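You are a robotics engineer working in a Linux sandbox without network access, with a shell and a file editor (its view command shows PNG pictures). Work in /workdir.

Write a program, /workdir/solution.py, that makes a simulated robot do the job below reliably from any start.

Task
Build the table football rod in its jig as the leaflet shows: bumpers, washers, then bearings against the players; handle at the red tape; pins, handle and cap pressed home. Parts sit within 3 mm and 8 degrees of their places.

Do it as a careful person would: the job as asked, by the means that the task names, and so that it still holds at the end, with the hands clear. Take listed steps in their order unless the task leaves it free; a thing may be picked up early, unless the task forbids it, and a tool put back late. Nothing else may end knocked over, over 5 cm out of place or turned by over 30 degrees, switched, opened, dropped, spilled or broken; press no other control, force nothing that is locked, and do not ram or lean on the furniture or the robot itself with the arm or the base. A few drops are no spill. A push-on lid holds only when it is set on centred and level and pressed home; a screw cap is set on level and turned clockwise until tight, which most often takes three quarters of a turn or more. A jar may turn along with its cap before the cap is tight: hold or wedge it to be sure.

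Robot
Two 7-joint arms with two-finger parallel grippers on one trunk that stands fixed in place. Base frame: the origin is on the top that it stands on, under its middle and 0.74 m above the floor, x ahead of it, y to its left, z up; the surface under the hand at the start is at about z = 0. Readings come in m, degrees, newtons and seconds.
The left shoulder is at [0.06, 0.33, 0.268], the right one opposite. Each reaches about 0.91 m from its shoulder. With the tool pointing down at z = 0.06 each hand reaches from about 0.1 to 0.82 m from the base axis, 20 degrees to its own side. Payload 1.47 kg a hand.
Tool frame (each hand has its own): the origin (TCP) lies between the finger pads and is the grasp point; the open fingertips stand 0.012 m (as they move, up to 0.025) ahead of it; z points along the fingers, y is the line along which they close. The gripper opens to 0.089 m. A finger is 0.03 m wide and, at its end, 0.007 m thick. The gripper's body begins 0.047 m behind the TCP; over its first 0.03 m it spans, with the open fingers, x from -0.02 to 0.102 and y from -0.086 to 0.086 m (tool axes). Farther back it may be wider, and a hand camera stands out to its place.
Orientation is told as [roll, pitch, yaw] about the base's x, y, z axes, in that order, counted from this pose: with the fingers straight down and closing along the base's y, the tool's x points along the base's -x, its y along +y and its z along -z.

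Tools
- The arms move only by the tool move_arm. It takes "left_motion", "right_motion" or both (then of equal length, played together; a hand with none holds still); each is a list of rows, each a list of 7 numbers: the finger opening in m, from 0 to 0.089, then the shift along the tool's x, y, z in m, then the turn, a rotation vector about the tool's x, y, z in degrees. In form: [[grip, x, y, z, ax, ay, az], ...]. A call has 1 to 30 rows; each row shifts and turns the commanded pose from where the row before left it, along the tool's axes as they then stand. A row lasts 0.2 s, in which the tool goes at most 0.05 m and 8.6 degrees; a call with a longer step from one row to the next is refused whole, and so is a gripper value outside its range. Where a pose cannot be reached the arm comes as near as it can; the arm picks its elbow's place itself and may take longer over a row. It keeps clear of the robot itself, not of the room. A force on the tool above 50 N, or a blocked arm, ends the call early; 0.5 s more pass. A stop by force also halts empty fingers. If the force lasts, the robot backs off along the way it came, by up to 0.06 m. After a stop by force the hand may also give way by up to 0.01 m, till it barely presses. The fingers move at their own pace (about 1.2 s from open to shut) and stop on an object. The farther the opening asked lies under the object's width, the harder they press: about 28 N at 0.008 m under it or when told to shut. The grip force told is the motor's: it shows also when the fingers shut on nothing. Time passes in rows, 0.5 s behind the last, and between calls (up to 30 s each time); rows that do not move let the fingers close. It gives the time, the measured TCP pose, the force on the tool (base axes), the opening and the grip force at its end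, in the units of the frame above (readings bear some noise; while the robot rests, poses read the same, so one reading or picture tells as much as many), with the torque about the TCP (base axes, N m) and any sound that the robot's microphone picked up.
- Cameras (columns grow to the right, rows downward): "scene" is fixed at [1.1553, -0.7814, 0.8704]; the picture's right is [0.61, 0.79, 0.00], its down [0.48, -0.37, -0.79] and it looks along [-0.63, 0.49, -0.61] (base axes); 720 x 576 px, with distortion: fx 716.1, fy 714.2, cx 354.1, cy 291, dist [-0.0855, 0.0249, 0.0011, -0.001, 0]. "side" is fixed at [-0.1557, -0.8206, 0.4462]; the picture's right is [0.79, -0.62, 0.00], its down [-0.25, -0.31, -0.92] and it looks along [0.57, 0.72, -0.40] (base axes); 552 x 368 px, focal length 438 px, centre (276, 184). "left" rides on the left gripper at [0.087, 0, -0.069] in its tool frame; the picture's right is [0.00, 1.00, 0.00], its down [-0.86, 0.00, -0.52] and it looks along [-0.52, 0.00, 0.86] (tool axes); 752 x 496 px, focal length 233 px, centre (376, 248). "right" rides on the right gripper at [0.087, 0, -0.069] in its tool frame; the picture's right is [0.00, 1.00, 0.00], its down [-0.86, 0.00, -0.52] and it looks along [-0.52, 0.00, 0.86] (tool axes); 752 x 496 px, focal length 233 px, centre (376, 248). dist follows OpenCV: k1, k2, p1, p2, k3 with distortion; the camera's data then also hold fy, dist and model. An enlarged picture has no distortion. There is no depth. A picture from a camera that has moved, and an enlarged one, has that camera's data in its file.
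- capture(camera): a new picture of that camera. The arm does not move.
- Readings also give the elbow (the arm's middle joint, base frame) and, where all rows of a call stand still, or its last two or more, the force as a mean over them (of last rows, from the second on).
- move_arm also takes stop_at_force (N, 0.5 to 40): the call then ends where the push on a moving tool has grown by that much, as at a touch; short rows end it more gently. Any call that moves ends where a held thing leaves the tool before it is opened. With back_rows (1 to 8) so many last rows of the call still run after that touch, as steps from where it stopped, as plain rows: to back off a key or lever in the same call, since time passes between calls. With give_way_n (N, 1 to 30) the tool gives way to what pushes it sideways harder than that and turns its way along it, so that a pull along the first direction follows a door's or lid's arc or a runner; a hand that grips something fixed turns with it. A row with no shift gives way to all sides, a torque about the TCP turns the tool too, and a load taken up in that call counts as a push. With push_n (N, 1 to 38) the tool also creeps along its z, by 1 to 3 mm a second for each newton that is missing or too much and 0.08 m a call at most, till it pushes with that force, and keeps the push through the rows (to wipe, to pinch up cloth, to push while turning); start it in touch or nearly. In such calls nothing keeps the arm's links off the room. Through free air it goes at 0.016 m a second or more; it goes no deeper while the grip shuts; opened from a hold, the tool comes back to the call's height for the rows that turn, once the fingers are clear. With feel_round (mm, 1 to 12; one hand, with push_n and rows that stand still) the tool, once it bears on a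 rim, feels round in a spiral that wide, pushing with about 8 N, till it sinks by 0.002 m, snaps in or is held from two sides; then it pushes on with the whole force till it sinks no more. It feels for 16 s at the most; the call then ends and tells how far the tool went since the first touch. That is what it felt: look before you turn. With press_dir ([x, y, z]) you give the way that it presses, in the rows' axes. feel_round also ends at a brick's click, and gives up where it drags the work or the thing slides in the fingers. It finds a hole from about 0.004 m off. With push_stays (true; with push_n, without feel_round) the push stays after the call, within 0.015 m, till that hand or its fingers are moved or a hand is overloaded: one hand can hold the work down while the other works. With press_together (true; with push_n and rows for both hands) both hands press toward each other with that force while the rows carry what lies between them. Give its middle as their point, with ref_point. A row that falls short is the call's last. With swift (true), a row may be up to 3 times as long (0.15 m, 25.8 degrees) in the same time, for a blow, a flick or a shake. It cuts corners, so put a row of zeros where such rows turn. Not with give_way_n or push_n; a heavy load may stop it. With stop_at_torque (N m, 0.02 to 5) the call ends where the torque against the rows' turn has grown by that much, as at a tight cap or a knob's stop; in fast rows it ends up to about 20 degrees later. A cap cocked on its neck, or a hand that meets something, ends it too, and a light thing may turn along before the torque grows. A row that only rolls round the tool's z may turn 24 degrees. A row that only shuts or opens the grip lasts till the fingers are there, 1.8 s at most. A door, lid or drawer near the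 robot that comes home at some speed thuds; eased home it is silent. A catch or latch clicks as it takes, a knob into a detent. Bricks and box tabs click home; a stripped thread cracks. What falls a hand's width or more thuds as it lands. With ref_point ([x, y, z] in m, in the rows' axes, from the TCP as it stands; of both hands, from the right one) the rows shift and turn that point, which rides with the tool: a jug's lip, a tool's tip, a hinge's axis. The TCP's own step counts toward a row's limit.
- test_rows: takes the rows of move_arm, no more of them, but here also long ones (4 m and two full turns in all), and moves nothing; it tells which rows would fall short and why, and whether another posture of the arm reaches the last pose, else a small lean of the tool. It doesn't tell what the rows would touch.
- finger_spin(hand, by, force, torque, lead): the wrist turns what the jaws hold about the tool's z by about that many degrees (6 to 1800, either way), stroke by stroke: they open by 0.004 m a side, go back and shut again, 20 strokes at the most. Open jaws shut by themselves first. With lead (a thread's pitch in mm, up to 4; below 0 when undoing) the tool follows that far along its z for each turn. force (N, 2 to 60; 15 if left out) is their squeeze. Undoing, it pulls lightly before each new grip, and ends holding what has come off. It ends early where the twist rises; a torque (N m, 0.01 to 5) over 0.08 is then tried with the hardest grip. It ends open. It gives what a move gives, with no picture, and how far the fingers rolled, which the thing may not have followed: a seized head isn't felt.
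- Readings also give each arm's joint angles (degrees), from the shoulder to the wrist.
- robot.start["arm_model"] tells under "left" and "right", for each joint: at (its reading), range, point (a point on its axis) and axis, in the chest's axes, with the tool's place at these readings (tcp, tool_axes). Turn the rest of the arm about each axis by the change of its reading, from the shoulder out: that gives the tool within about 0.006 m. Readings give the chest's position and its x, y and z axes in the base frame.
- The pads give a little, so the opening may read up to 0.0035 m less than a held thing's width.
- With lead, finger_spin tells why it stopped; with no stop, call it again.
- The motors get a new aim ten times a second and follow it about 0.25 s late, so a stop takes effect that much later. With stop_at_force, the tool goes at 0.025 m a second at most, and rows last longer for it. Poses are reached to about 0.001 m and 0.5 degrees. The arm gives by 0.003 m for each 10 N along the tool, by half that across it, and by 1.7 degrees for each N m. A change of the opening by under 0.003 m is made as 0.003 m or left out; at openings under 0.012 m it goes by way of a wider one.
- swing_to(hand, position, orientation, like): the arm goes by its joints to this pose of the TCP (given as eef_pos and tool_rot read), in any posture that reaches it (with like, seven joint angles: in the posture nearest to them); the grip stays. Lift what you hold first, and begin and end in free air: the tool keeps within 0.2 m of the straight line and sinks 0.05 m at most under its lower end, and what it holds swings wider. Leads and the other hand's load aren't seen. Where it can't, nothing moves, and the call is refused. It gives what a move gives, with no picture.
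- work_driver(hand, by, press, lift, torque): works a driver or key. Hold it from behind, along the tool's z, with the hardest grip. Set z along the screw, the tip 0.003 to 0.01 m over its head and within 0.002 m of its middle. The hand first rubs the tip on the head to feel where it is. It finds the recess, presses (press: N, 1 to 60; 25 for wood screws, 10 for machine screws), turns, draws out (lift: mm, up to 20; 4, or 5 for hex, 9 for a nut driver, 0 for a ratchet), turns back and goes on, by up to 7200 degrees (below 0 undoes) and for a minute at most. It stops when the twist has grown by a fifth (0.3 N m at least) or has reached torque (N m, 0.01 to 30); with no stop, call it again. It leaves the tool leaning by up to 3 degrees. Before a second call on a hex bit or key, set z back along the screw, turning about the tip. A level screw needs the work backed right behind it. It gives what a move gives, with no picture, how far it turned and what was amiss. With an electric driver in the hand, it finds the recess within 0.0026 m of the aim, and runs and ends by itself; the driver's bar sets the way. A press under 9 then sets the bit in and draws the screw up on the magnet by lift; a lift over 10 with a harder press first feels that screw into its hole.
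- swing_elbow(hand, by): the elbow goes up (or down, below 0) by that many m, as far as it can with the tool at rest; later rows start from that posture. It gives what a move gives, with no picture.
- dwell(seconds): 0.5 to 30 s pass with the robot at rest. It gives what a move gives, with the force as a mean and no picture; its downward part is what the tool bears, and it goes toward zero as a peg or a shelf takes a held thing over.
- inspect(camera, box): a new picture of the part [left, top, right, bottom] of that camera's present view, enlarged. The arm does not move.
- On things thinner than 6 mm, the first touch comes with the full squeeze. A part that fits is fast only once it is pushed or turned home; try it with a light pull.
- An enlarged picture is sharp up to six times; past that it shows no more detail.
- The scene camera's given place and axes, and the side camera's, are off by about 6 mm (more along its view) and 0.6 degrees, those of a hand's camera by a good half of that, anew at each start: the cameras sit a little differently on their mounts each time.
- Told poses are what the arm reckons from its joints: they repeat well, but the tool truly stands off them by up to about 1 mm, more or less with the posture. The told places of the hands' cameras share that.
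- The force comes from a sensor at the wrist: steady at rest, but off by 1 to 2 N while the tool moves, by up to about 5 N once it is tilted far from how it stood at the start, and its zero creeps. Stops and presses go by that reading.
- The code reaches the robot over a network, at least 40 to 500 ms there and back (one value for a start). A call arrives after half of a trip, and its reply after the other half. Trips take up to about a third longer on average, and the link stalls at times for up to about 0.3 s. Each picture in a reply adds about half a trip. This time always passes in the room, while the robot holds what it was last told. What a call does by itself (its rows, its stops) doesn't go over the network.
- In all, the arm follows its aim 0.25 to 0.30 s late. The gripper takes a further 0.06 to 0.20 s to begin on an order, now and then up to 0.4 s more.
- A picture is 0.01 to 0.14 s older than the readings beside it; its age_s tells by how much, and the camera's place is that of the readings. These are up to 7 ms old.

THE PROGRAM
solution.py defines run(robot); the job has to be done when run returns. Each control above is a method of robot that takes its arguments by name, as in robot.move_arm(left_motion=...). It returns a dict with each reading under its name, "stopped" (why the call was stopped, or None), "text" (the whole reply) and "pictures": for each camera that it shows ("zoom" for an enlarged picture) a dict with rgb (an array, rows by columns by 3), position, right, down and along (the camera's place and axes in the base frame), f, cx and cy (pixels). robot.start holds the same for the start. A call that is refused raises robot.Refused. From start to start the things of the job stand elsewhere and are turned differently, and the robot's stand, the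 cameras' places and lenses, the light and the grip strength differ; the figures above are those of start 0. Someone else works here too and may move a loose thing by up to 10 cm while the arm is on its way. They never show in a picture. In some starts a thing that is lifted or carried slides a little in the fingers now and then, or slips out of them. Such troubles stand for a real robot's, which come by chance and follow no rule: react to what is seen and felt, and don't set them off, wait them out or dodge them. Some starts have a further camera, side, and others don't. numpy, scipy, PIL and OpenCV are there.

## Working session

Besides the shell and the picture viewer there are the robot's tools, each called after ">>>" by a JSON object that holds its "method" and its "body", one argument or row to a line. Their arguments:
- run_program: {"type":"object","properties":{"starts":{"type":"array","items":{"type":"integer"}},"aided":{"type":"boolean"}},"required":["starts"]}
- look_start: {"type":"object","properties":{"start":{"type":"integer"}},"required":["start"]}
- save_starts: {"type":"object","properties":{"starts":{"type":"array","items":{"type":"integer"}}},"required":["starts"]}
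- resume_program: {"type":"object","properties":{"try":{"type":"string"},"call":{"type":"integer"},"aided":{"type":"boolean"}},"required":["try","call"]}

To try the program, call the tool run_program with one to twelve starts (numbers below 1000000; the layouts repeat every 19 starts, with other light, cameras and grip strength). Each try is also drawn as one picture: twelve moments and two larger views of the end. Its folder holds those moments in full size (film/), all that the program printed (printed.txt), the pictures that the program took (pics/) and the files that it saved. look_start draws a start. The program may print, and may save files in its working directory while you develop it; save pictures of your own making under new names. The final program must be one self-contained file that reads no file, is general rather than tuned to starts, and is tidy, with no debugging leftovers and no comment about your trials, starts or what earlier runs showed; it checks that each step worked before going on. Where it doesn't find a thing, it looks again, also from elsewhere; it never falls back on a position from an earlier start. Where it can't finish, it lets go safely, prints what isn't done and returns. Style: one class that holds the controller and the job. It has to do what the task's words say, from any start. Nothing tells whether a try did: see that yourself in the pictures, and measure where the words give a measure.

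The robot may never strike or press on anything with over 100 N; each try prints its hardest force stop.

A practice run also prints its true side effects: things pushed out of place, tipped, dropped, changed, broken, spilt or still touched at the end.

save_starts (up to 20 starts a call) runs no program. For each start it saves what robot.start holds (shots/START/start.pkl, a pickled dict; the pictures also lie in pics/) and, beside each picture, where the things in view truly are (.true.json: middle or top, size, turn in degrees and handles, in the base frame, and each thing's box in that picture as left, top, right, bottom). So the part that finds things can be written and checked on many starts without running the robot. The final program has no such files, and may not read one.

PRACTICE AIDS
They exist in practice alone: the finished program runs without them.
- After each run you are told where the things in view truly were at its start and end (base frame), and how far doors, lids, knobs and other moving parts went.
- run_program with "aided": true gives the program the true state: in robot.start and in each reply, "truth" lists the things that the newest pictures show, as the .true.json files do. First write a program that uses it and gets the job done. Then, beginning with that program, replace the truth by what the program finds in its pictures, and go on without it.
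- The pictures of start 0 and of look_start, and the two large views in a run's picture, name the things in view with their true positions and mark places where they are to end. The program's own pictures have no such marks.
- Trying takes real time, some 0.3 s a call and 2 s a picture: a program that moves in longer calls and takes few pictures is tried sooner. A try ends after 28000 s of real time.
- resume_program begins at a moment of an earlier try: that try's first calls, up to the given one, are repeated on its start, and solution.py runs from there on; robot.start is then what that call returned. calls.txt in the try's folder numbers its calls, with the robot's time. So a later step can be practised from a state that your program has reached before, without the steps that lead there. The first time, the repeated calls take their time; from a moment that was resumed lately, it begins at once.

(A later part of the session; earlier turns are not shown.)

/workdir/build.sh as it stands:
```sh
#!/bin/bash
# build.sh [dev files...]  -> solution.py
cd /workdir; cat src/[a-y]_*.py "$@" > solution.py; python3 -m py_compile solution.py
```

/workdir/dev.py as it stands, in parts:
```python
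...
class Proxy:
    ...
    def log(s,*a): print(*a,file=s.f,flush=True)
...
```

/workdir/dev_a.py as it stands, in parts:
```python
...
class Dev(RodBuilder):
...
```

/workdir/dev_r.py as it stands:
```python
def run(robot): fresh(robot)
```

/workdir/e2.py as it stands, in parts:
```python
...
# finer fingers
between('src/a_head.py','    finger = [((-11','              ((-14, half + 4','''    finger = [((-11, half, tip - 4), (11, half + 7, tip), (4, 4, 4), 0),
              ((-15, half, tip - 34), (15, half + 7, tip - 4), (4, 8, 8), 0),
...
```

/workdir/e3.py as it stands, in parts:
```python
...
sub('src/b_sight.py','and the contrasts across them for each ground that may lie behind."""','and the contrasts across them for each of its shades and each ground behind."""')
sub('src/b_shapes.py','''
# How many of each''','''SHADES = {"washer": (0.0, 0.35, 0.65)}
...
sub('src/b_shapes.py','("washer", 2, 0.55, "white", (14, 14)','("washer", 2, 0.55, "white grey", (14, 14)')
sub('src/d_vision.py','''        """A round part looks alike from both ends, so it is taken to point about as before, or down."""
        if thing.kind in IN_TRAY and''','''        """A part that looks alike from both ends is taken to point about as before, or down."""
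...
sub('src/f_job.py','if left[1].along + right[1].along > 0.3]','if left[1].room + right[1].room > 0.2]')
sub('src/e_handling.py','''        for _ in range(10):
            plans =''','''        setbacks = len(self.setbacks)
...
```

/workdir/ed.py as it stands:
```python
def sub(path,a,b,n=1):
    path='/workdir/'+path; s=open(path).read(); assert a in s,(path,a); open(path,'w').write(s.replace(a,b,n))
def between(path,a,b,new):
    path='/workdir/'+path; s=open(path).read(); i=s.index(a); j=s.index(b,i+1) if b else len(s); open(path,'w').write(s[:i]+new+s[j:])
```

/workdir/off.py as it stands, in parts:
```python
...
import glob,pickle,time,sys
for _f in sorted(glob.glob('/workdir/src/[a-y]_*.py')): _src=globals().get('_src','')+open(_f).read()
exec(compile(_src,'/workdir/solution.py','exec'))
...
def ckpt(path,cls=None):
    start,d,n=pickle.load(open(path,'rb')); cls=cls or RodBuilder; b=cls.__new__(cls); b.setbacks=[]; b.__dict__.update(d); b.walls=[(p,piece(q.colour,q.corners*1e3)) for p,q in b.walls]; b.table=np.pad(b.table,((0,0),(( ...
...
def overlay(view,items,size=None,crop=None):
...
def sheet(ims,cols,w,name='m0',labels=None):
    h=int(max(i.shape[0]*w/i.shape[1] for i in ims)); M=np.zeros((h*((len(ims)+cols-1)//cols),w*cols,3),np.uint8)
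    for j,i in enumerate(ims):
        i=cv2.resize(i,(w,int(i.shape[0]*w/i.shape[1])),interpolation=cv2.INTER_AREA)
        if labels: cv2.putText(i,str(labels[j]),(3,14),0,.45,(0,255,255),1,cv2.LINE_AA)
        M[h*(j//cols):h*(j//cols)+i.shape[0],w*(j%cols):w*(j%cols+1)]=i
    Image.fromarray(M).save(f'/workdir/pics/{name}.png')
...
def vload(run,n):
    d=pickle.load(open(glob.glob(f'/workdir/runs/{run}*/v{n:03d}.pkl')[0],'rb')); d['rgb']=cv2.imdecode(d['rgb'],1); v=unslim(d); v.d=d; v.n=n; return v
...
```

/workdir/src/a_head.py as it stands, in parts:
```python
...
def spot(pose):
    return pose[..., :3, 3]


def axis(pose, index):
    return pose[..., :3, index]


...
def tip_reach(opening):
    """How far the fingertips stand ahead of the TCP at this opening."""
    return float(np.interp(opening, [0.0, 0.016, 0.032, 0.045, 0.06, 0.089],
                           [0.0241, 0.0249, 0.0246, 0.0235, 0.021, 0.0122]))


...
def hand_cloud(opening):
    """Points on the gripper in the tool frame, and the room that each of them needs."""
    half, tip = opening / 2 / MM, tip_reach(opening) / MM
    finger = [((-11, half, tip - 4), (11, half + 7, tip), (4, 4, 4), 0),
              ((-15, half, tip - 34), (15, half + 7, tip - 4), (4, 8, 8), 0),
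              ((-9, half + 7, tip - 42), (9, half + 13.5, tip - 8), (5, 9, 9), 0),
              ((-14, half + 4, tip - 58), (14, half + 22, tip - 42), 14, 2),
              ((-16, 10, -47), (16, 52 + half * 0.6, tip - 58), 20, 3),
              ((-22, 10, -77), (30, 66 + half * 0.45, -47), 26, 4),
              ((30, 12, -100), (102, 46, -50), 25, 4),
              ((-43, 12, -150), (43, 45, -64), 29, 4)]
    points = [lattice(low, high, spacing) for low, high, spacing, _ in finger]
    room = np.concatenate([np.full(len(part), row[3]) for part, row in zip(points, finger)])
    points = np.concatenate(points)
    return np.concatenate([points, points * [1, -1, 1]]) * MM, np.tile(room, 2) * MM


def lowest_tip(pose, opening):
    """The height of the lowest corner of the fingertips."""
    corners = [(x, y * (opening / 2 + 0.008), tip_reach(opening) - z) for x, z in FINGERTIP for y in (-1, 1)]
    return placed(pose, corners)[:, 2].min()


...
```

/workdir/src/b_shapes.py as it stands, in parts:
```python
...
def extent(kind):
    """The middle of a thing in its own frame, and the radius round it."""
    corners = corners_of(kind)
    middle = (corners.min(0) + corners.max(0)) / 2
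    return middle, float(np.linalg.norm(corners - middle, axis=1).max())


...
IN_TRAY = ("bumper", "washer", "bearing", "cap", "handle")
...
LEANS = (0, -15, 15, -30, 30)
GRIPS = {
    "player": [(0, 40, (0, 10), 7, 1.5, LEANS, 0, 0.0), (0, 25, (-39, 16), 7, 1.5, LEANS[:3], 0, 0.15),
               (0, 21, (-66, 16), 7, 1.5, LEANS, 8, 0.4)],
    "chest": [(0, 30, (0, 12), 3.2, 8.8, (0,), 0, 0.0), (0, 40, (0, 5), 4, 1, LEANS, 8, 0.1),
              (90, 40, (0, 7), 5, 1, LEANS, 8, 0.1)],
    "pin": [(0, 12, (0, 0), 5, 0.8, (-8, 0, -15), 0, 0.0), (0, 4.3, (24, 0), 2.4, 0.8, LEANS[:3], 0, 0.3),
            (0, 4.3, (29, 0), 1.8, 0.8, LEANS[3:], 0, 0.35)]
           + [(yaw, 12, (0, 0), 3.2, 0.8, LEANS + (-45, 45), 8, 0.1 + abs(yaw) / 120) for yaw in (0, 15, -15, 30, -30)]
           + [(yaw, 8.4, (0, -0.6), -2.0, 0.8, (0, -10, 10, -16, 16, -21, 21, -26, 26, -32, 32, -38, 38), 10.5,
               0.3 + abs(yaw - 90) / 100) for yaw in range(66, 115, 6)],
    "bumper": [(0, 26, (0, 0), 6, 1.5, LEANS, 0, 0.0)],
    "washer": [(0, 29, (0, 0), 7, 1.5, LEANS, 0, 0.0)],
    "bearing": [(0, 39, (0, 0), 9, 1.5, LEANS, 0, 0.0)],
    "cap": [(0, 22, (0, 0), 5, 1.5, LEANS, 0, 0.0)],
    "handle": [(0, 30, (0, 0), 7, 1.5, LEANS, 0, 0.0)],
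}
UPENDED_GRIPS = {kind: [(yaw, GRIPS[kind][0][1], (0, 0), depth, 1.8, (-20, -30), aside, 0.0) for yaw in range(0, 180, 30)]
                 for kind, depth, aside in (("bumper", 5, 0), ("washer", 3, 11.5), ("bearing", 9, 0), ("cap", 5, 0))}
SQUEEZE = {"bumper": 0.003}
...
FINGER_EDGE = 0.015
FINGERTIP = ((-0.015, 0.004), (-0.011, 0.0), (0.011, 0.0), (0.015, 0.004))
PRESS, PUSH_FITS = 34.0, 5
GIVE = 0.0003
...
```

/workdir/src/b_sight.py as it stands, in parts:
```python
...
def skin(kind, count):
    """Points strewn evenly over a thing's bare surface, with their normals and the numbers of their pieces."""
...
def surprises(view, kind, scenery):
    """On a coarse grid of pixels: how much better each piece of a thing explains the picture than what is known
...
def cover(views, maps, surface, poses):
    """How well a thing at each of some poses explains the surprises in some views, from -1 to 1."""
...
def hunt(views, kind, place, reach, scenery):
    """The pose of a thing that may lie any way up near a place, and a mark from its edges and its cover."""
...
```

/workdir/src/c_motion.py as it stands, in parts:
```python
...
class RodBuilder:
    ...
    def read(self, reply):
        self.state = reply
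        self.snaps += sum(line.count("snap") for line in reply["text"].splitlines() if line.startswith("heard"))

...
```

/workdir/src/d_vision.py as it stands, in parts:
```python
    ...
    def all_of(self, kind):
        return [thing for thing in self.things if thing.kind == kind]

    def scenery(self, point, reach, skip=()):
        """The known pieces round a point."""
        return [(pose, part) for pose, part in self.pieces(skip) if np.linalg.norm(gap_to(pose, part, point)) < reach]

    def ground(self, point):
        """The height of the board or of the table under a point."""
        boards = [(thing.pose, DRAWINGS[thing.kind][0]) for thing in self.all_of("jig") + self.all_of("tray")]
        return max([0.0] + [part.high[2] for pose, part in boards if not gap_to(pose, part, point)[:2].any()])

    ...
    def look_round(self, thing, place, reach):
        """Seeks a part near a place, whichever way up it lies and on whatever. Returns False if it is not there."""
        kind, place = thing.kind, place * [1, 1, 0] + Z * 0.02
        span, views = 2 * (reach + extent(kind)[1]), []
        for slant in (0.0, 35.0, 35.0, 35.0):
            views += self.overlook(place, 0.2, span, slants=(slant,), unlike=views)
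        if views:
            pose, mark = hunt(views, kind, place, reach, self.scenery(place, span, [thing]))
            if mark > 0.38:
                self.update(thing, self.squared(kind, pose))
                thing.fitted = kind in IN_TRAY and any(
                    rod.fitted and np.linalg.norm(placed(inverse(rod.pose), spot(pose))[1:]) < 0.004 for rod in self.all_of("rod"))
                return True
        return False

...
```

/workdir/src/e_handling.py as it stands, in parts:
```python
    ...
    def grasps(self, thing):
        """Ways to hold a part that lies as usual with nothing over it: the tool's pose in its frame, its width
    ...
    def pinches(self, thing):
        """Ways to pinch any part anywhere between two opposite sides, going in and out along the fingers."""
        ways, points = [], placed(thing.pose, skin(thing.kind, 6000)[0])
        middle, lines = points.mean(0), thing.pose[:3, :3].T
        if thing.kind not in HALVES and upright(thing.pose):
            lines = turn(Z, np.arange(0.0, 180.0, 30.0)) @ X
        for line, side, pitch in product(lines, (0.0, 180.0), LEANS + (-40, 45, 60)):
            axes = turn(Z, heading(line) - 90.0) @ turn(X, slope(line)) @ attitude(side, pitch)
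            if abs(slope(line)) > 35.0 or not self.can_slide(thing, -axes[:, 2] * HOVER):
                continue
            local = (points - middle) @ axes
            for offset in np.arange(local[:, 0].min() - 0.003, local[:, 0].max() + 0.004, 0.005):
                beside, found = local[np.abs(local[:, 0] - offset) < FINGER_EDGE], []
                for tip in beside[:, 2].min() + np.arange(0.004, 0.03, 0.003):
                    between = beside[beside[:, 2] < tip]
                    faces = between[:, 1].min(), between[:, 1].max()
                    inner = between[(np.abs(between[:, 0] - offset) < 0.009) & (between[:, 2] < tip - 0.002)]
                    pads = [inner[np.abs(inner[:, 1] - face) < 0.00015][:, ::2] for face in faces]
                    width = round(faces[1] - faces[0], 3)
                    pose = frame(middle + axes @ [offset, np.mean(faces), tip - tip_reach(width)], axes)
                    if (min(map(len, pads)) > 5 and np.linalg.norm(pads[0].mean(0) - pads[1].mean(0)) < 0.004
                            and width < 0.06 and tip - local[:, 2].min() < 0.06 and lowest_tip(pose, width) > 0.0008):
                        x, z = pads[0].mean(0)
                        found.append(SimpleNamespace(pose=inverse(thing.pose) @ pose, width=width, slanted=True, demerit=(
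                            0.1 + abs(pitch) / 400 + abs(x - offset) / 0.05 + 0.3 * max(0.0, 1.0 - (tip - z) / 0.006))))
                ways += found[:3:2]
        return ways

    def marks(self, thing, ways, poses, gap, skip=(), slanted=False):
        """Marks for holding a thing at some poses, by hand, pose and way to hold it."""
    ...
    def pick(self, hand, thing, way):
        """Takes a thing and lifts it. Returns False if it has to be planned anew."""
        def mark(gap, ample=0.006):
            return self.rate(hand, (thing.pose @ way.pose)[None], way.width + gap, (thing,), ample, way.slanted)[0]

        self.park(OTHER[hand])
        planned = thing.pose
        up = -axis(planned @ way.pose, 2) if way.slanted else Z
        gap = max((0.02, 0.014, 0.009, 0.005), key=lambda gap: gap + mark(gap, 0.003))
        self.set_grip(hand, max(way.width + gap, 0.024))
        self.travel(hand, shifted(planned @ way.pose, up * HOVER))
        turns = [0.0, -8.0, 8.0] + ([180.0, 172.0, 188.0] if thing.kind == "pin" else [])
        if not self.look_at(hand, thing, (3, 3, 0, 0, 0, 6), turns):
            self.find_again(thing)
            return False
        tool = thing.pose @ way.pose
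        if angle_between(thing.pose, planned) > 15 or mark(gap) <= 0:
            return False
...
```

View /workdir/pics/m0.png

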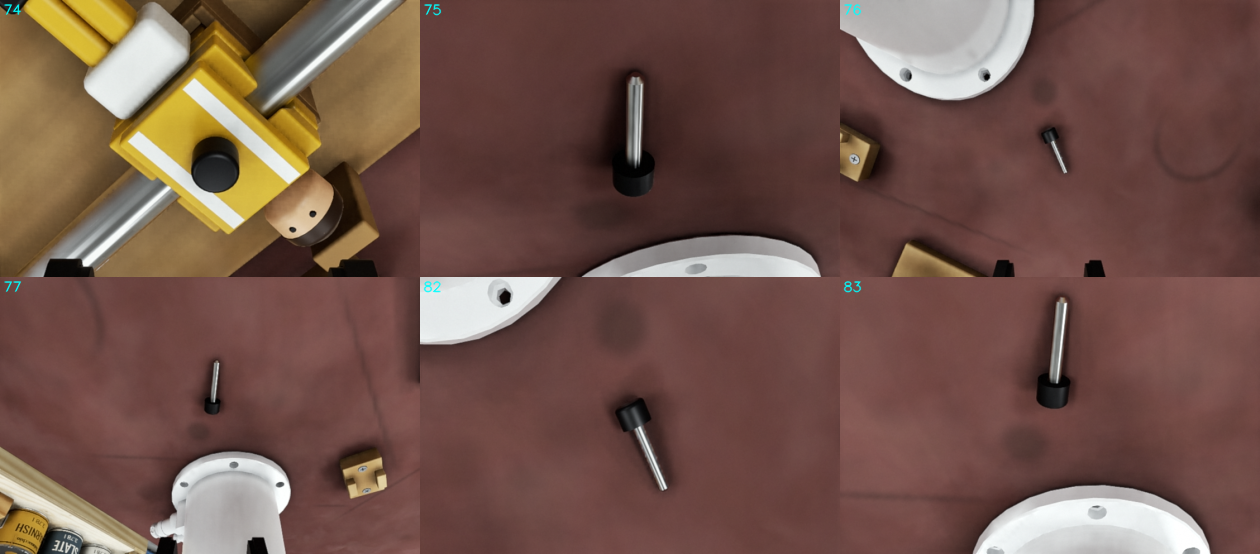

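```bash
cd /workdir && sed -n '/^@lru_cache/,/^def level_grid/p' src/b_sight.py | cut -c1-170 | head -130; cat t30.py | head -30
```

```text
@lru_cache(maxsize=None)
def skin(kind, count):
    """Points strewn evenly over a thing's bare surface, with their normals and the numbers of their pieces."""
    pieces, chance = DRAWINGS[kind], np.random.default_rng(0)
    hulls = [ConvexHull(part.corners) for part in pieces]
    faces = np.concatenate([hull.points[hull.simplices] for hull in hulls])
    normals = np.concatenate([hull.equations[:, :3] for hull in hulls])
    owners = np.repeat(np.arange(len(hulls)), [len(hull.simplices) for hull in hulls])
    areas = np.cumsum(np.linalg.norm(np.cross(faces[:, 1] - faces[:, 0], faces[:, 2] - faces[:, 0]), axis=1))
    chosen = np.searchsorted(areas, (np.arange(count) + 0.5) * areas[-1] / count)
    points = (chance.dirichlet(np.ones(3), count)[..., None] * faces[chosen]).sum(1) + normals[chosen] * 5e-5
    bare = np.all([(points @ part.planes[:, :3].T + part.planes[:, 3]).max(1) > 0 for part in pieces], 0)
    return points[bare], normals[chosen][bare], owners[chosen][bare]


def surprises(view, kind, scenery):
    """On a coarse grid of pixels: how much better each piece of a thing explains the picture than what is known
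    to be there, and how far off that is."""
    pixels = np.stack(np.meshgrid(*[np.arange(0.0, size, STRIDE) for size in view.size]), -1)
    solids = list(scenery) + view.hidden
    owner, distance = first_hits(view, pixels.reshape(-1, 2), solids)
    known = np.array([TONES[part.colour] for _, part in solids] + [TONES["table"]])[owner].reshape(*pixels.shape[:2], 3)
    seen = sample(view.tones, pixels)
    seen -= np.median(seen - known, (0, 1))

    def alike(tones):
        return np.exp(-0.5 * (((seen - tones) / [0.4, 0.2, 0.35]) ** 2).sum(2))

    gains = np.stack([alike(TONES[part.colour]) for part in DRAWINGS[kind]], -1) - alike(known)[..., None]
    return np.pad(gains, ((1, 1), (1, 1), (0, 0))), np.pad(distance.reshape(pixels.shape[:2]), 1)


def gains_at(view, surprise, local, owners):
    """The surprises at points that are told in a camera's frame, for the pieces that they belong to."""
    gains, distance = surprise
    cells = (view.centre + view.f * local[..., :2] / np.maximum(local[..., 2:], 0.01)) / STRIDE + 1.5
    column, row = np.moveaxis(np.clip(cells, 0, np.array(distance.shape[::-1]) - 1).astype(int), -1, 0)
    return gains[row, column, owners] * (np.linalg.norm(local, axis=-1) < distance[row, column] + 0.002)


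def cover(views, maps, surface, poses):
    """How well a thing at each of some poses explains the surprises in some views, from -1 to 1."""
    points, normals, owners = surface
    total = np.zeros(len(poses))
    for view, surprise in zip(views, maps):
        toward = np.einsum("ni,nij->nj", spot(view.pose) - spot(poses), poses[:, :3, :3])
        facing = np.maximum(toward / np.linalg.norm(toward, axis=1, keepdims=True) @ normals.T, 0.0)
        total += (gains_at(view, surprise, placed(np.float32(inverse(view.pose) @ poses), points), owners) * facing).mean(1)
    return 4.0 * total / len(views)


def hunt(views, kind, place, reach, scenery):
    """The pose of a thing that may lie any way up near a place, and a mark from its edges and its cover."""
    chance, (middle, radius) = np.random.default_rng(0), extent(kind)
    maps = [surprises(view, kind, scenery) for view in views]
    points, _, owners = (np.tile(column.T, 400).T for column in skin(kind, 1000))
    places = place * [1, 1, 0] + chance.uniform([-reach, -reach, 0.0], [reach, reach, 0.08], points.shape)
    merits = sum(gains_at(view, surprise, placed(inverse(view.pose), places), owners) for view, surprise in zip(views, maps))
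    seeds = np.argsort(-np.maximum(merits, 0.0) ** 4 / chance.exponential(size=len(merits)))[:3000].repeat(4)
    poses = frame(places[seeds], Rotation.from_quat(chance.normal(size=(len(seeds), 4))).as_matrix()) @ frame(-points[seeds])

    def scores(trials):
        sunk = np.maximum(-placed(trials, surface[0][::3])[..., 2].min(1), 0.0)
        return cover(views, maps, surface, trials) - sunk / 0.02

    for count, points, step in ((1500, 120, 0.008), (500, 200, 0.005), (200, 400, 0.003), (40, 900, 0.0015)):
        surface = skin(kind, points)
        marks = scores(poses)
        poses, marks = poses[np.argsort(-marks)[:count]], -np.sort(-marks)[:count]
        for _ in range(30):
            steps = chance.normal(size=(count, 6)) * step * (chance.random((count, 6)) < 0.5)
            spins = Rotation.from_rotvec(steps[:, 3:] / [DRAWINGS[kind][0].high[1], radius / 2, radius / 2]).as_matrix()
            trials = poses @ frame(middle + steps[:, :3], spins) @ frame(-middle)
            tried = scores(trials)
            poses[tried > marks], marks = trials[tried > marks], np.maximum(tried, marks)
    best, results = poses[marks.argmax()], []
    for roll, yaw in VARIANTS.get(kind, [(0, 0)]):
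        pose = best @ frame(middle, turn(Z, yaw) @ turn(X, roll)) @ frame(-middle)
        for width in (0.007, 0.003):
            pose, mark = fit(views, kind, pose, (3, 3, 3, 8, 8, 8), scenery, reach=width)
        results.append((pose, mark, scores(pose[None])[0]))
    pose, mark, share = max(results, key=lambda result: result[1] * np.sqrt(max(result[2], 0.0)))
    return pose, mark * min(1.0, share / 0.2)


def level_grid(height):
from off import *
import re,ast
def sets(run):
    L=open(glob.glob(f'runs/{run}*/log.txt')[0]).read().split('\n')
    for i,l in enumerate(L):
        if l.startswith('SET'):
            m=re.match(r'SET (\w+ \d) (\[.*?\]) (\[.*\])',l); name,last,vs=m.group(1),np.array(eval(m.group(2))),eval(m.group(3))
            ck=[x for x in L[i:i+6] if x.startswith('CHECKPOINT')][0].split()[1]
            tr=[x for x in L[i:i+6] if x.startswith('TRUTH')][0][6:]; tr=eval('['+tr.replace(') (','), (')+']')
            b=ckpt(glob.glob(f'runs/{run}*/{ck}.pkl')[0]); th=[t for t in b.things if t.name==name][0]
            yield b,th,last,[vload(run,v) for v in vs],[t[1:] for t in tr if th.kind in t[0].split()[-1]]
if __name__=='__main__':
  ims=[]
  for b,th,last,views,tr in sets(sys.argv[1]):
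    sc=b.scenery(last,0.2,[th]); t0=time.time()
    r=hunt(views,th.kind,last,0.08,sc); t1=time.time()
    print(th.name,last.round(3),'%.1fs'%(t1-t0),tr)
    for p,c in [r]: print('  ',(spot(p)*1e3).round(),axis(p,0).round(2),axis(p,2).round(2),round(c,2))
    ims+=[overlay(v,[(th.kind,r[0],sc)],crop=1.8) for v in views[:3:2]]
  sheet(ims,6,260)
```

```bash
cd /workdir && cat > t39.py <<'E'
exec(open('off.py').read())
b=ckpt('runs/080_start312/ck_round79.pkl'); th=[t for t in b.all_of('pin') if not t.fitted][0]
views=[vload('080_start312',n) for n in range(76,80)]; place=spot(th.pose)*[1,1,0]+Z*.02
sc=b.scenery(place,2*(.08+extent('pin')[1]),[th])
p,m=hunt(views,'pin',place,0.08,sc); print((spot(p)*1e3).round(),axis(p,0).round(2),m)
maps=[surprises(v,'pin',sc) for v in views]; print('cover',cover(views,maps,skin('pin',900),np.array([p,th.pose])))
ims=[]
for v,mp in zip(views,maps):
    g=np.clip(mp[0][1:-1,1:-1,[0,1,1]]*255,0,255).astype(np.uint8); ims.append(cv2.resize(g,(int(v.size[0]),int(v.size[1]))))
sheet([overlay(v,[('pin',p)]) for v in views]+ims,4,330)
E
python3 t39.py; grep -n -A12 'def scenery\|def pieces' src/*.py | head -5
```

```text
[  89. -285.   11.] [-0.54 -0.66  0.52] 0.06389400366815653
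cover [0.4516 0.4511]
src/c_motion.py:114:    def pieces(self, skip=()):
src/c_motion.py-115-        """The pieces of all known things that no hand holds, each with its thing's pose."""
src/c_motion.py-116-        skip = [thing.name for thing in skip] + [held[0].name for held in self.held.values() if held]
src/c_motion.py-117-        return [(thing.pose, part) for thing in self.things if thing.name not in skip for part in DRAWINGS[thing.kind]]
src/c_motion.py-118-
```

View /workdir/pics/m0.png

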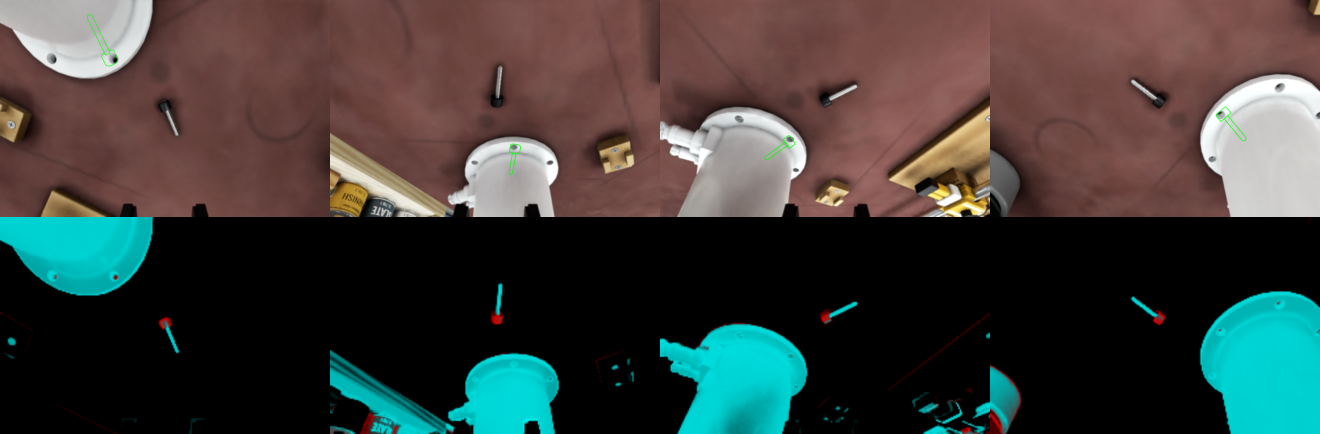

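```bash
cd /workdir && python3 - <<'E'
exec(open('ed.py').read())
sub('src/d_vision.py','hunt(views, kind, place, reach, self.scenery(place, span, [thing]))','hunt(views, kind, place, reach, self.scenery(place, span, [thing]) + self.walls)')
sub('src/a_head.py','''    corners = [(x, y * (opening / 2 + 0.008), tip_reach(opening) - z) for x, z in FINGERTIP for y in (-1, 1)]
''','''    corners = [(x * FINGER_EDGE, y * (opening / 2 + 0.007), tip_reach(opening)) for x in (-1, 1) for y in (-1, 1)]
''')
sub('src/b_shapes.py','''FINGERTIP = ((-0.015, 0.004), (-0.011, 0.0), (0.011, 0.0), (0.015, 0.004))
''','')
sub('src/a_head.py','''    finger = [((-11, half, tip - 4), (11, half + 7, tip), (4, 4, 4), 0),
              ((-15, half, tip - 34), (15, half + 7, tip - 4), (4, 8, 8), 0),
''','''    finger = [((-15, half, tip - 4), (15, half + 7, tip), (4, 4, 4), 0),
              ((-15, half, tip - 34), (15, half + 7, tip - 10), (4, 8, 8), 0),
''')
between('src/b_shapes.py','GRIPS = {\n    "player"','SQUEEZE','''GRIPS = {
    "player": [(0, 40, (0, 10), 7, 1.0, LEANS, 0, 0.0), (0, 25, (-39, 16), 7, 1.0, LEANS[:3], 0, 0.15),
               (0, 21, (-66, 16), 7, 1.0, LEANS, 8, 0.4)],
    "chest": [(0, 30, (0, 12), 3.2, 8.8, (0,), 0, 0.0), (0, 40, (0, 5), 4, 0.6, LEANS, 9, 0.1),
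              (90, 40, (0, 7), 5, 0.6, LEANS, 9, 0.1)],
    "pin": [(0, 12, (0, 0), 5, 0.3, (-8, 0, -15), 0, 0.0), (0, 4.3, (24, 0), 2.4, 0.3, (0,), 0, 0.3)]
           + [(yaw, 12, (0, 0), 3.2, 0.3, LEANS + (-45, 45), 9, 0.1 + abs(yaw) / 120) for yaw in (0, 15, -15, 30, -30)]
           + [(yaw, 8.4, (0, -0.6), -2.0, 0.3, (0, -10, 10, -16, 16, -21, 21, -26, 26, -32, 32, -38, 38), 10.5,
               0.3 + abs(yaw - 90) / 100) for yaw in range(66, 115, 6)],
    "bumper": [(0, 26, (0, 0), 6, 1.0, LEANS, 0, 0.0)],
    "washer": [(0, 29, (0, 0), 7, 1.0, LEANS, 0, 0.0)],
    "bearing": [(0, 39, (0, 0), 9, 1.0, LEANS, 0, 0.0)],
    "cap": [(0, 22, (0, 0), 5, 1.0, LEANS, 0, 0.0)],
    "handle": [(0, 30, (0, 0), 7, 1.0, LEANS, 0, 0.0)],
}
UPENDED_GRIPS = {kind: [(yaw, GRIPS[kind][0][1], (0, 0), depth, 0.0, (-20, -30), aside, 0.0) for yaw in range(0, 180, 30)]
                 for kind, depth, aside in (("bumper", 5, 0), ("washer", 3, 11.5), ("bearing", 9, 0), ("cap", 5, 0))}
''')
sub('src/e_handling.py','lowest_tip(pose, width) > 0.0008','lowest_tip(pose, width) > 0.0003')
sub('src/e_handling.py','''        gap = max((0.02, 0.014, 0.009, 0.005), key=lambda gap: gap + mark(gap, 0.003))
''','''        gap = max((0.02, 0.014, 0.009, 0.005), key=lambda gap: gap + mark(gap, 0.003) + 50.0 * min(
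            0.0, lowest_tip(planned @ way.pose, way.width + gap) - self.ground(spot(planned))))
''')
E
cat > t40.py <<'E'
import sys
s=open('off.py').read()
exec(s.replace('/workdir/src/','/workdir/%s/'%sys.argv[1]))
seen={}
for f in sorted(glob.glob('runs/0[5-8]*/ck_pin_1.pkl'),reverse=True):
    n=int(f.split('start')[1].split('/')[0])
    if f[5:8] in('057','061','066','080','054','053'): seen.setdefault(n%19,f)
for lay,f in sorted(seen.items()):
    try: b=ckpt(f)
    except Exception as e: print(lay,'err'); continue
    out=[]
    for th in b.all_of('pin'):
        ways=b.grasps(th); m=b.marks(th,ways,[th.pose],0.005).max((0,1)) if ways else np.zeros(1)
        out.append('%.2f'%m.max())
    if lay==0:
        for k in IN_TRAY:
            for th in b.all_of(k):
                ways=b.grasps(th); out.append(k[:3]+'%.2f'%b.marks(th,ways,[th.pose],0.005).max())
    print(lay,f[5:17],*out,flush=True)
E
python3 t40.py src_bak7 > /tmp/o1 2>&1 & python3 t40.py src > /tmp/o2 2>&1; wait; paste /tmp/o1 /tmp/o2 | cut -c1-260
```

```text
0 066_start285 0.90 0.66 1.00 bum0.41 bum0.41 was0.51 was0.51 bea1.00 bea1.00 cap0.28 han0.56	0 066_start285 0.90 0.66 1.00 bum0.41 bum0.41 was0.51 was0.51 bea1.00 bea1.00 cap0.28 han0.56
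1 080_start305 1.00 0.32 0.21	1 080_start305 1.00 0.32 0.21
2 061_start287 0.54 0.97 0.70	2 061_start287 0.55 0.97 0.70
3 057_start269 0.97 1.00 0.75	3 057_start269 0.97 1.00 0.71
4 080_start308 0.55 0.60 0.00	4 080_start308 0.53 0.56 0.00
5 057_start271 0.73 0.97 1.00	5 057_start271 0.72 0.97 1.00
7 080_start311 0.72 0.97 0.26	7 080_start311 0.71 0.97 0.26
8 080_start312 0.29 1.00 0.97	8 080_start312 0.28 1.00 0.97
9 057_start275 1.00 0.52 -0.00	9 057_start275 1.00 0.37 -0.02
10 061_start295 1.00 0.63 1.00	10 061_start295 1.00 0.63 1.00
11 061_start296 0.85 0.70 0.63	11 061_start296 0.84 0.70 0.63
12 080_start316 1.00 0.63 0.97	12 080_start316 1.00 0.53 0.97
13 066_start298 0.00 0.97 1.00	13 066_start298 0.00 0.97 1.00
14 080_start318 0.97 0.55 0.59	14 080_start318 0.97 0.54 0.57
15 066_start300 0.73 0.97 0.51	15 066_start300 0.72 0.97 0.45
16 057_start282 0.97 0.60 0.19	16 057_start282 0.97 0.60 0.19
17 066_start302 0.71 1.00 0.62	17 066_start302 0.71 1.00 0.62
18 066_start303 0.65 1.00 0.90	18 066_start303 0.65 1.00 0.90
```

```bash
cd /workdir && python3 t39.py | head -1; cat >> dev_a.py <<'E'
_route=Dev.route
def _r(s,hand,goal):
    try: return _route(s,hand,goal)
    except Blocked: s.robot.log('  NOROUTE',hand,goal.round()); raise
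Dev.route=_r
E
sed -i 's/hunt(views,.pin.,place,0.08,sc)/hunt(views,"pin",place,0.08,sc+b.walls)/' t39.py; python3 t39.py | head -1; ./build.sh dev.py dev_a.py dev_r.py
```

```text
[  89. -285.   11.] [-0.54 -0.66  0.52] 0.06389400366815653
[ 100. -223.    6.] [ 0.58  0.8  -0.11] 0.6112984726888832
```

>>> {"method": "run_program", "body": {
  "starts": [327,317,313,335,331,310]
}}

```text
start 327: the program ran to its end; ended at 1871 s after 1337 calls; force stops 0; side effects: none; picture: runs/081_start327/film.png
truly, at the start (base frame, m): football player middle [0.363, 0.27, 0.013], turned -116.0 degrees; player chest middle [0.447, 0.073, 0.007], turned -115.0 degrees; football player middle [0.459, 0.374, 0.013], turned -70.0 degrees; player chest middle [0.253, 0.273, 0.007], turned -142.0 degrees; football player middle [0.294, 0.487, 0.013], turned -109.0 degrees; player chest middle [0.304, -0.214, 0.007], turned -50.0 degrees; player rod middle [0.188, 0.03, 0.022], turned 90.0 degrees; rod bumper middle [0.405, -0.17, 0.019], turned 90.0 degrees; rod bumper middle [0.473, -0.17, 0.019], turned 90.0 degrees; rod washer middle [0.405, -0.218, 0.021], turned 90.0 degrees; rod washer middle [0.473, -0.218, 0.021], turned 90.0 degrees; rod bearing middle [0.405, -0.266, 0.025], turned -126.0 degrees; rod bearing middle [0.473, -0.266, 0.025], turned -126.0 degrees; end cap middle [0.473, -0.339, 0.017], turned -90.0 degrees; push pin middle [0.081, -0.058, 0.004], turned 29.0 degrees; push pin middle [0.323, -0.271, 0.004], turned 115.0 degrees
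truly, at the end (base frame, m): football player middle [0.296, 0.201, 0.043], turned -90.0 degrees; player chest middle [0.31, -0.139, 0.053], turned -90.0 degrees; football player middle [0.296, -0.14, 0.043], turned -90.0 degrees; player chest middle [0.31, 0.2, 0.053], turned -90.0 degrees; football player middle [0.296, 0.031, 0.043], turned -90.0 degrees; player chest middle [0.309, 0.031, 0.053], turned -90.0 degrees; player rod middle [0.31, 0.031, 0.045], turned 0.0 degrees; rod bumper middle [0.31, -0.171, 0.045], turned 0.0 degrees; rod bumper middle [0.309, 0.232, 0.045], turned 0.0 degrees; rod washer middle [0.31, -0.184, 0.045], turned 0.0 degrees; rod washer middle [0.309, 0.245, 0.045], turned -180.0 degrees; rod bearing middle [0.31, -0.201, 0.045], turned -180.0 degrees; rod bearing middle [0.309, 0.262, 0.045], turned 0.0 degrees; end cap middle [0.309, 0.466, 0.045], turned 0.0 degrees; push pin middle [0.31, 0.031, 0.052], turned 38.0 degrees; push pin middle [0.31, -0.14, 0.051], turned 41.0 degrees
rod again
All parts are on their seats and pressed, but 4 of 5 push fits were heard to snap.

start 317: the program ran to its end; ended at 2364 s after 1698 calls; force stops 0; side effects: none; picture: runs/081_start317/film.png
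truly, at the start (base frame, m): football player middle [0.464, 0.194, 0.013], turned -92.0 degrees; player chest middle [0.258, 0.294, 0.007], turned 4.0 degrees; football player middle [0.471, 0.269, 0.013], turned -108.0 degrees; player chest middle [0.438, 0.125, 0.007], turned -50.0 degrees; football player middle [0.384, 0.362, 0.013], turned -71.0 degrees; player chest middle [0.453, -0.127, 0.007], turned -60.0 degrees; player rod middle [0.188, -0.07, 0.022], turned 90.0 degrees; rod bumper middle [0.405, -0.27, 0.019], turned 90.0 degrees; rod bumper middle [0.473, -0.27, 0.019], turned 90.0 degrees; rod washer middle [0.405, -0.318, 0.021], turned 90.0 degrees; rod washer middle [0.473, -0.318, 0.021], turned 90.0 degrees; rod bearing middle [0.405, -0.366, 0.025], turned -126.0 degrees; rod bearing middle [0.473, -0.366, 0.025], turned -126.0 degrees; end cap middle [0.473, -0.439, 0.017], turned -90.0 degrees; push pin middle [0.455, 0.041, 0.004], turned -41.0 degrees; push pin middle [0.247, -0.328, 0.004], turned -35.0 degrees
truly, at the end (base frame, m): football player middle [0.296, 0.1, 0.043], turned -90.0 degrees; player chest middle [0.31, 0.1, 0.053], turned 90.0 degrees; football player middle [0.296, -0.069, 0.043], turned -90.0 degrees; player chest middle [0.311, -0.239, 0.053], turned -90.0 degrees; football player middle [0.297, -0.239, 0.043], turned -90.0 degrees; player chest middle [0.31, -0.069, 0.053], turned -90.0 degrees; player rod middle [0.31, -0.069, 0.045], turned 0.0 degrees; rod bumper middle [0.31, -0.27, 0.045], turned 0.0 degrees; rod bumper middle [0.31, 0.131, 0.045], turned 0.0 degrees; rod washer middle [0.31, -0.284, 0.045], turned 0.0 degrees; rod washer middle [0.31, 0.145, 0.045], turned -180.0 degrees; rod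 bearing middle [0.31, 0.161, 0.045], turned 0.0 degrees; rod bearing middle [0.31, -0.3, 0.045], turned 0.0 degrees; end cap middle [0.14, -0.001, 0.011], turned 90.0 degrees; push pin middle [0.31, -0.069, 0.051], turned -44.0 degrees; push pin middle [0.31, 0.1, 0.051], turned -61.0 degrees
rod again
handle and cap Lost
handle and cap Lost
handle and cap Lost
handle and cap Lost
handle and cap Lost
handle and cap Lost
handle and cap Lost
handle and cap Lost
Stopped: handle and cap did not pass its check. Not done: handle and cap, last look

start 313: the program ran to its end; ended at 2781 s after 1814 calls; force stops 1, the hardest at 51 N; side effects: none; picture: runs/081_start313/film.png
truly, at the start (base frame, m): football player middle [0.463, 0.2, 0.013], turned -94.0 degrees; player chest middle [0.438, 0.132, 0.007], turned -47.0 degrees; football player middle [0.396, 0.267, 0.013], turned -85.0 degrees; player chest middle [0.238, 0.167, 0.007], turned 88.0 degrees; football player middle [0.371, 0.34, 0.013], turned -88.0 degrees; player chest middle [0.433, 0.026, 0.007], turned 60.0 degrees; player rod middle [0.188, -0.07, 0.022], turned 90.0 degrees; rod bumper middle [0.405, -0.27, 0.019], turned 90.0 degrees; rod bumper middle [0.473, -0.27, 0.019], turned 90.0 degrees; rod washer middle [0.405, -0.318, 0.021], turned 90.0 degrees; rod washer middle [0.473, -0.318, 0.021], turned 90.0 degrees; rod bearing middle [0.405, -0.366, 0.025], turned -126.0 degrees; rod bearing middle [0.473, -0.366, 0.025], turned -126.0 degrees; end cap middle [0.473, -0.439, 0.017], turned -90.0 degrees; push pin middle [0.378, -0.072, 0.004], turned 98.0 degrees; push pin middle [0.368, -0.312, 0.008], turned 156.0 degrees
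truly, at the end (base frame, m): football player middle [0.296, -0.069, 0.043], turned -90.0 degrees; player chest middle [0.31, -0.07, 0.053], turned -90.0 degrees; football player middle [0.295, 0.1, 0.043], turned -90.0 degrees; player chest middle [0.309, 0.1, 0.053], turned 90.0 degrees; football player middle [0.297, -0.24, 0.043], turned -90.0 degrees; player chest middle [0.311, -0.239, 0.053], turned 90.0 degrees; player rod middle [0.31, -0.07, 0.045], turned 0.0 degrees; rod bumper middle [0.309, 0.132, 0.045], turned 0.0 degrees; rod bumper middle [0.31, -0.271, 0.045], turned 0.0 degrees; rod washer middle [0.309, 0.145, 0.045], turned 0.0 degrees; rod washer middle [0.31, -0.284, 0.045], turned 0.0 degrees; rod bearing middle [0.31, -0.301, 0.045], turned 0.0 degrees; rod bearing middle [0.309, 0.162, 0.045], turned 0.0 degrees; end cap middle [0.308, 0.365, 0.045], turned 0.0 degrees; push pin middle [0.31, -0.24, 0.052], turned -119.0 degrees; push pin middle [0.309, 0.1, 0.052], turned -4.0 degrees
handle and cap Lost
handle and cap Lost
All parts are on their seats and pressed, but 4 of 5 push fits were heard to snap.

start 335: the program ran to its end; ended at 2405 s after 1629 calls; force stops 0; side effects: none; picture: runs/081_start335/film.png
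truly, at the start (base frame, m): football player middle [0.422, 0.16, 0.013], turned 173.0 degrees; player chest middle [0.46, -0.181, 0.007], turned 125.0 degrees; football player middle [0.418, 0.281, 0.013], turned -96.0 degrees; player chest middle [0.285, 0.299, 0.007], turned 18.0 degrees; football player middle [0.397, 0.374, 0.013], turned -117.0 degrees; player chest middle [0.407, 0.006, 0.007], turned 131.0 degrees; player rod middle [0.188, -0.07, 0.022], turned 90.0 degrees; rod bumper middle [0.405, -0.27, 0.019], turned 90.0 degrees; rod bumper middle [0.473, -0.27, 0.019], turned 90.0 degrees; rod washer middle [0.405, -0.318, 0.021], turned 90.0 degrees; rod washer middle [0.473, -0.318, 0.021], turned 90.0 degrees; rod bearing middle [0.405, -0.366, 0.025], turned -126.0 degrees; rod bearing middle [0.473, -0.366, 0.025], turned -126.0 degrees; end cap middle [0.473, -0.439, 0.017], turned -90.0 degrees; push pin middle [0.447, -0.064, 0.004], turned -18.0 degrees; push pin middle [0.575, -0.355, 0.004], turned 82.0 degrees
truly, at the end (base frame, m): football player middle [0.296, -0.069, 0.043], turned -90.0 degrees; player chest middle [0.31, -0.069, 0.053], turned 90.0 degrees; football player middle [0.297, -0.239, 0.043], turned -90.0 degrees; player chest middle [0.309, 0.099, 0.053], turned 90.0 degrees; football player middle [0.295, 0.1, 0.043], turned -90.0 degrees; player chest middle [0.31, -0.239, 0.053], turned 90.0 degrees; player rod middle [0.31, -0.07, 0.045], turned 0.0 degrees; rod bumper middle [0.311, -0.27, 0.045], turned 0.0 degrees; rod bumper middle [0.309, 0.131, 0.045], turned 0.0 degrees; rod washer middle [0.309, 0.144, 0.045], turned -180.0 degrees; rod washer middle [0.311, -0.284, 0.045], turned 0.0 degrees;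 rod bearing middle [0.311, -0.3, 0.045], turned 0.0 degrees; rod bearing middle [0.309, 0.161, 0.045], turned 0.0 degrees; end cap middle [0.14, -0.002, 0.011], turned 90.0 degrees; push pin middle [0.311, -0.239, 0.051], turned 46.0 degrees; push pin middle [0.31, -0.069, 0.052], turned 120.0 degrees
handle and cap Lost
handle and cap Lost
handle and cap Lost
handle and cap Lost
handle and cap Lost
handle and cap Lost
handle and cap Lost
handle and cap Lost
Stopped: handle and cap did not pass its check. Not done: handle and cap, last look

start 331: the program ran to its end; ended at 3133 s after 1899 calls; force stops 0; side effects: none; picture: runs/081_start331/film.png
truly, at the start (base frame, m): football player middle [0.408, 0.132, 0.013], turned -149.0 degrees; player chest middle [0.245, 0.181, 0.007], turned 41.0 degrees; football player middle [0.413, 0.252, 0.013], turned -84.0 degrees; player chest middle [0.261, 0.288, 0.007], turned 12.0 degrees; football player middle [0.382, 0.397, 0.013], turned 73.0 degrees; player chest middle [0.397, -0.041, 0.007], turned -27.0 degrees; player rod middle [0.188, -0.07, 0.022], turned 90.0 degrees; rod bumper middle [0.405, -0.27, 0.019], turned 90.0 degrees; rod bumper middle [0.473, -0.27, 0.019], turned 90.0 degrees; rod washer middle [0.405, -0.318, 0.021], turned 90.0 degrees; rod washer middle [0.473, -0.318, 0.021], turned 90.0 degrees; rod bearing middle [0.405, -0.366, 0.025], turned -126.0 degrees; rod bearing middle [0.473, -0.366, 0.025], turned -126.0 degrees; end cap middle [0.473, -0.439, 0.017], turned -90.0 degrees; push pin middle [0.442, -0.098, 0.004], turned -178.0 degrees; push pin middle [0.107, -0.211, 0.004], turned 54.0 degrees
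truly, at the end (base frame, m): football player middle [0.295, 0.1, 0.043], turned -90.0 degrees; player chest middle [0.311, -0.239, 0.053], turned 90.0 degrees; football player middle [0.296, -0.07, 0.043], turned -90.0 degrees; player chest middle [0.31, -0.07, 0.053], turned 90.0 degrees; football player middle [0.297, -0.239, 0.043], turned -90.0 degrees; player chest middle [0.309, 0.099, 0.053], turned -90.0 degrees; player rod middle [0.31, -0.07, 0.045], turned 0.0 degrees; rod bumper middle [0.309, 0.131, 0.045], turned 0.0 degrees; rod bumper middle [0.311, -0.27, 0.045], turned 0.0 degrees; rod washer middle [0.311, -0.284, 0.045], turned 0.0 degrees; rod washer middle [0.309, 0.144, 0.045], turned -180.0 degrees; rod bearing middle [0.309, 0.161, 0.045], turned 0.0 degrees; rod bearing middle [0.311, -0.3, 0.045], turned 0.0 degrees; end cap middle [0.141, 0.0, 0.011], turned 90.0 degrees; push pin middle [0.31, -0.069, 0.051], turned 46.0 degrees; push pin middle [0.309, 0.1, 0.051], turned 28.0 degrees
rod again
rod again
handle and cap Lost
handle and cap Lost
handle and cap Lost
handle and cap Lost
handle and cap Lost
handle and cap Lost
handle and cap Lost
handle and cap Lost
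Stopped: handle and cap did not pass its check. Not done: handle and cap, last look

start 310: the program ran to its end; ended at 1710 s after 943 calls; force stops 0; side effects: none; picture: runs/081_start310/film.png
truly, at the start (base frame, m): football player middle [0.454, 0.263, 0.013], turned -86.0 degrees; player chest middle [0.252, 0.312, 0.007], turned 95.0 degrees; football player middle [0.43, 0.324, 0.013], turned -89.0 degrees; player chest middle [0.295, 0.222, 0.007], turned 18.0 degrees; football player middle [0.306, 0.421, 0.013], turned -85.0 degrees; player chest middle [0.439, 0.184, 0.007], turned -92.0 degrees; player rod middle [0.188, -0.02, 0.022], turned 90.0 degrees; rod bumper middle [0.405, -0.22, 0.019], turned 90.0 degrees; rod bumper middle [0.473, -0.22, 0.019], turned 90.0 degrees; rod washer middle [0.405, -0.268, 0.021], turned 90.0 degrees; rod washer middle [0.473, -0.268, 0.021], turned 90.0 degrees; rod bearing middle [0.405, -0.316, 0.025], turned -126.0 degrees; rod bearing middle [0.473, -0.316, 0.025], turned -126.0 degrees; end cap middle [0.473, -0.389, 0.017], turned -90.0 degrees; push pin middle [0.387, -0.101, 0.004], turned 69.0 degrees; push pin middle [0.29, -0.337, 0.004], turned -90.0 degrees
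truly, at the end (base frame, m): football player middle [0.296, -0.02, 0.043], turned -90.0 degrees; player chest middle [0.309, 0.151, 0.053], turned 89.0 degrees; football player middle [0.296, -0.19, 0.043], turned -90.0 degrees; player chest middle [0.309, -0.021, 0.053], turned 90.0 degrees; football player middle [0.295, 0.15, 0.043], turned -90.0 degrees; player chest middle [0.31, -0.191, 0.053], turned -90.0 degrees; player rod middle [0.31, -0.02, 0.046], turned 0.0 degrees; rod bumper middle [0.405, -0.22, 0.019], turned 90.0 degrees; rod bumper middle [0.473, -0.22, 0.019], turned 90.0 degrees; rod washer middle [0.405, -0.268, 0.021], turned 90.0 degrees; rod washer middle [0.473, -0.268, 0.021], turned 90.0 degrees; rod bearing middle [0.405, -0.316, 0.025], turned -126.0 degrees; rod bearing middle [0.473, -0.316, 0.025], turned -126.0 degrees; end cap middle [0.473, -0.389, 0.017], turned -90.0 degrees; push pin middle [0.387, -0.101, 0.004], turned 69.0 degrees; push pin middle [0.29, -0.337, 0.004], turned -90.0 degrees
rod again
Stopped: a pin could not be taken. Not done: pin 2, pin 3, bumpers, washers, bearings, handle and cap, last look
```

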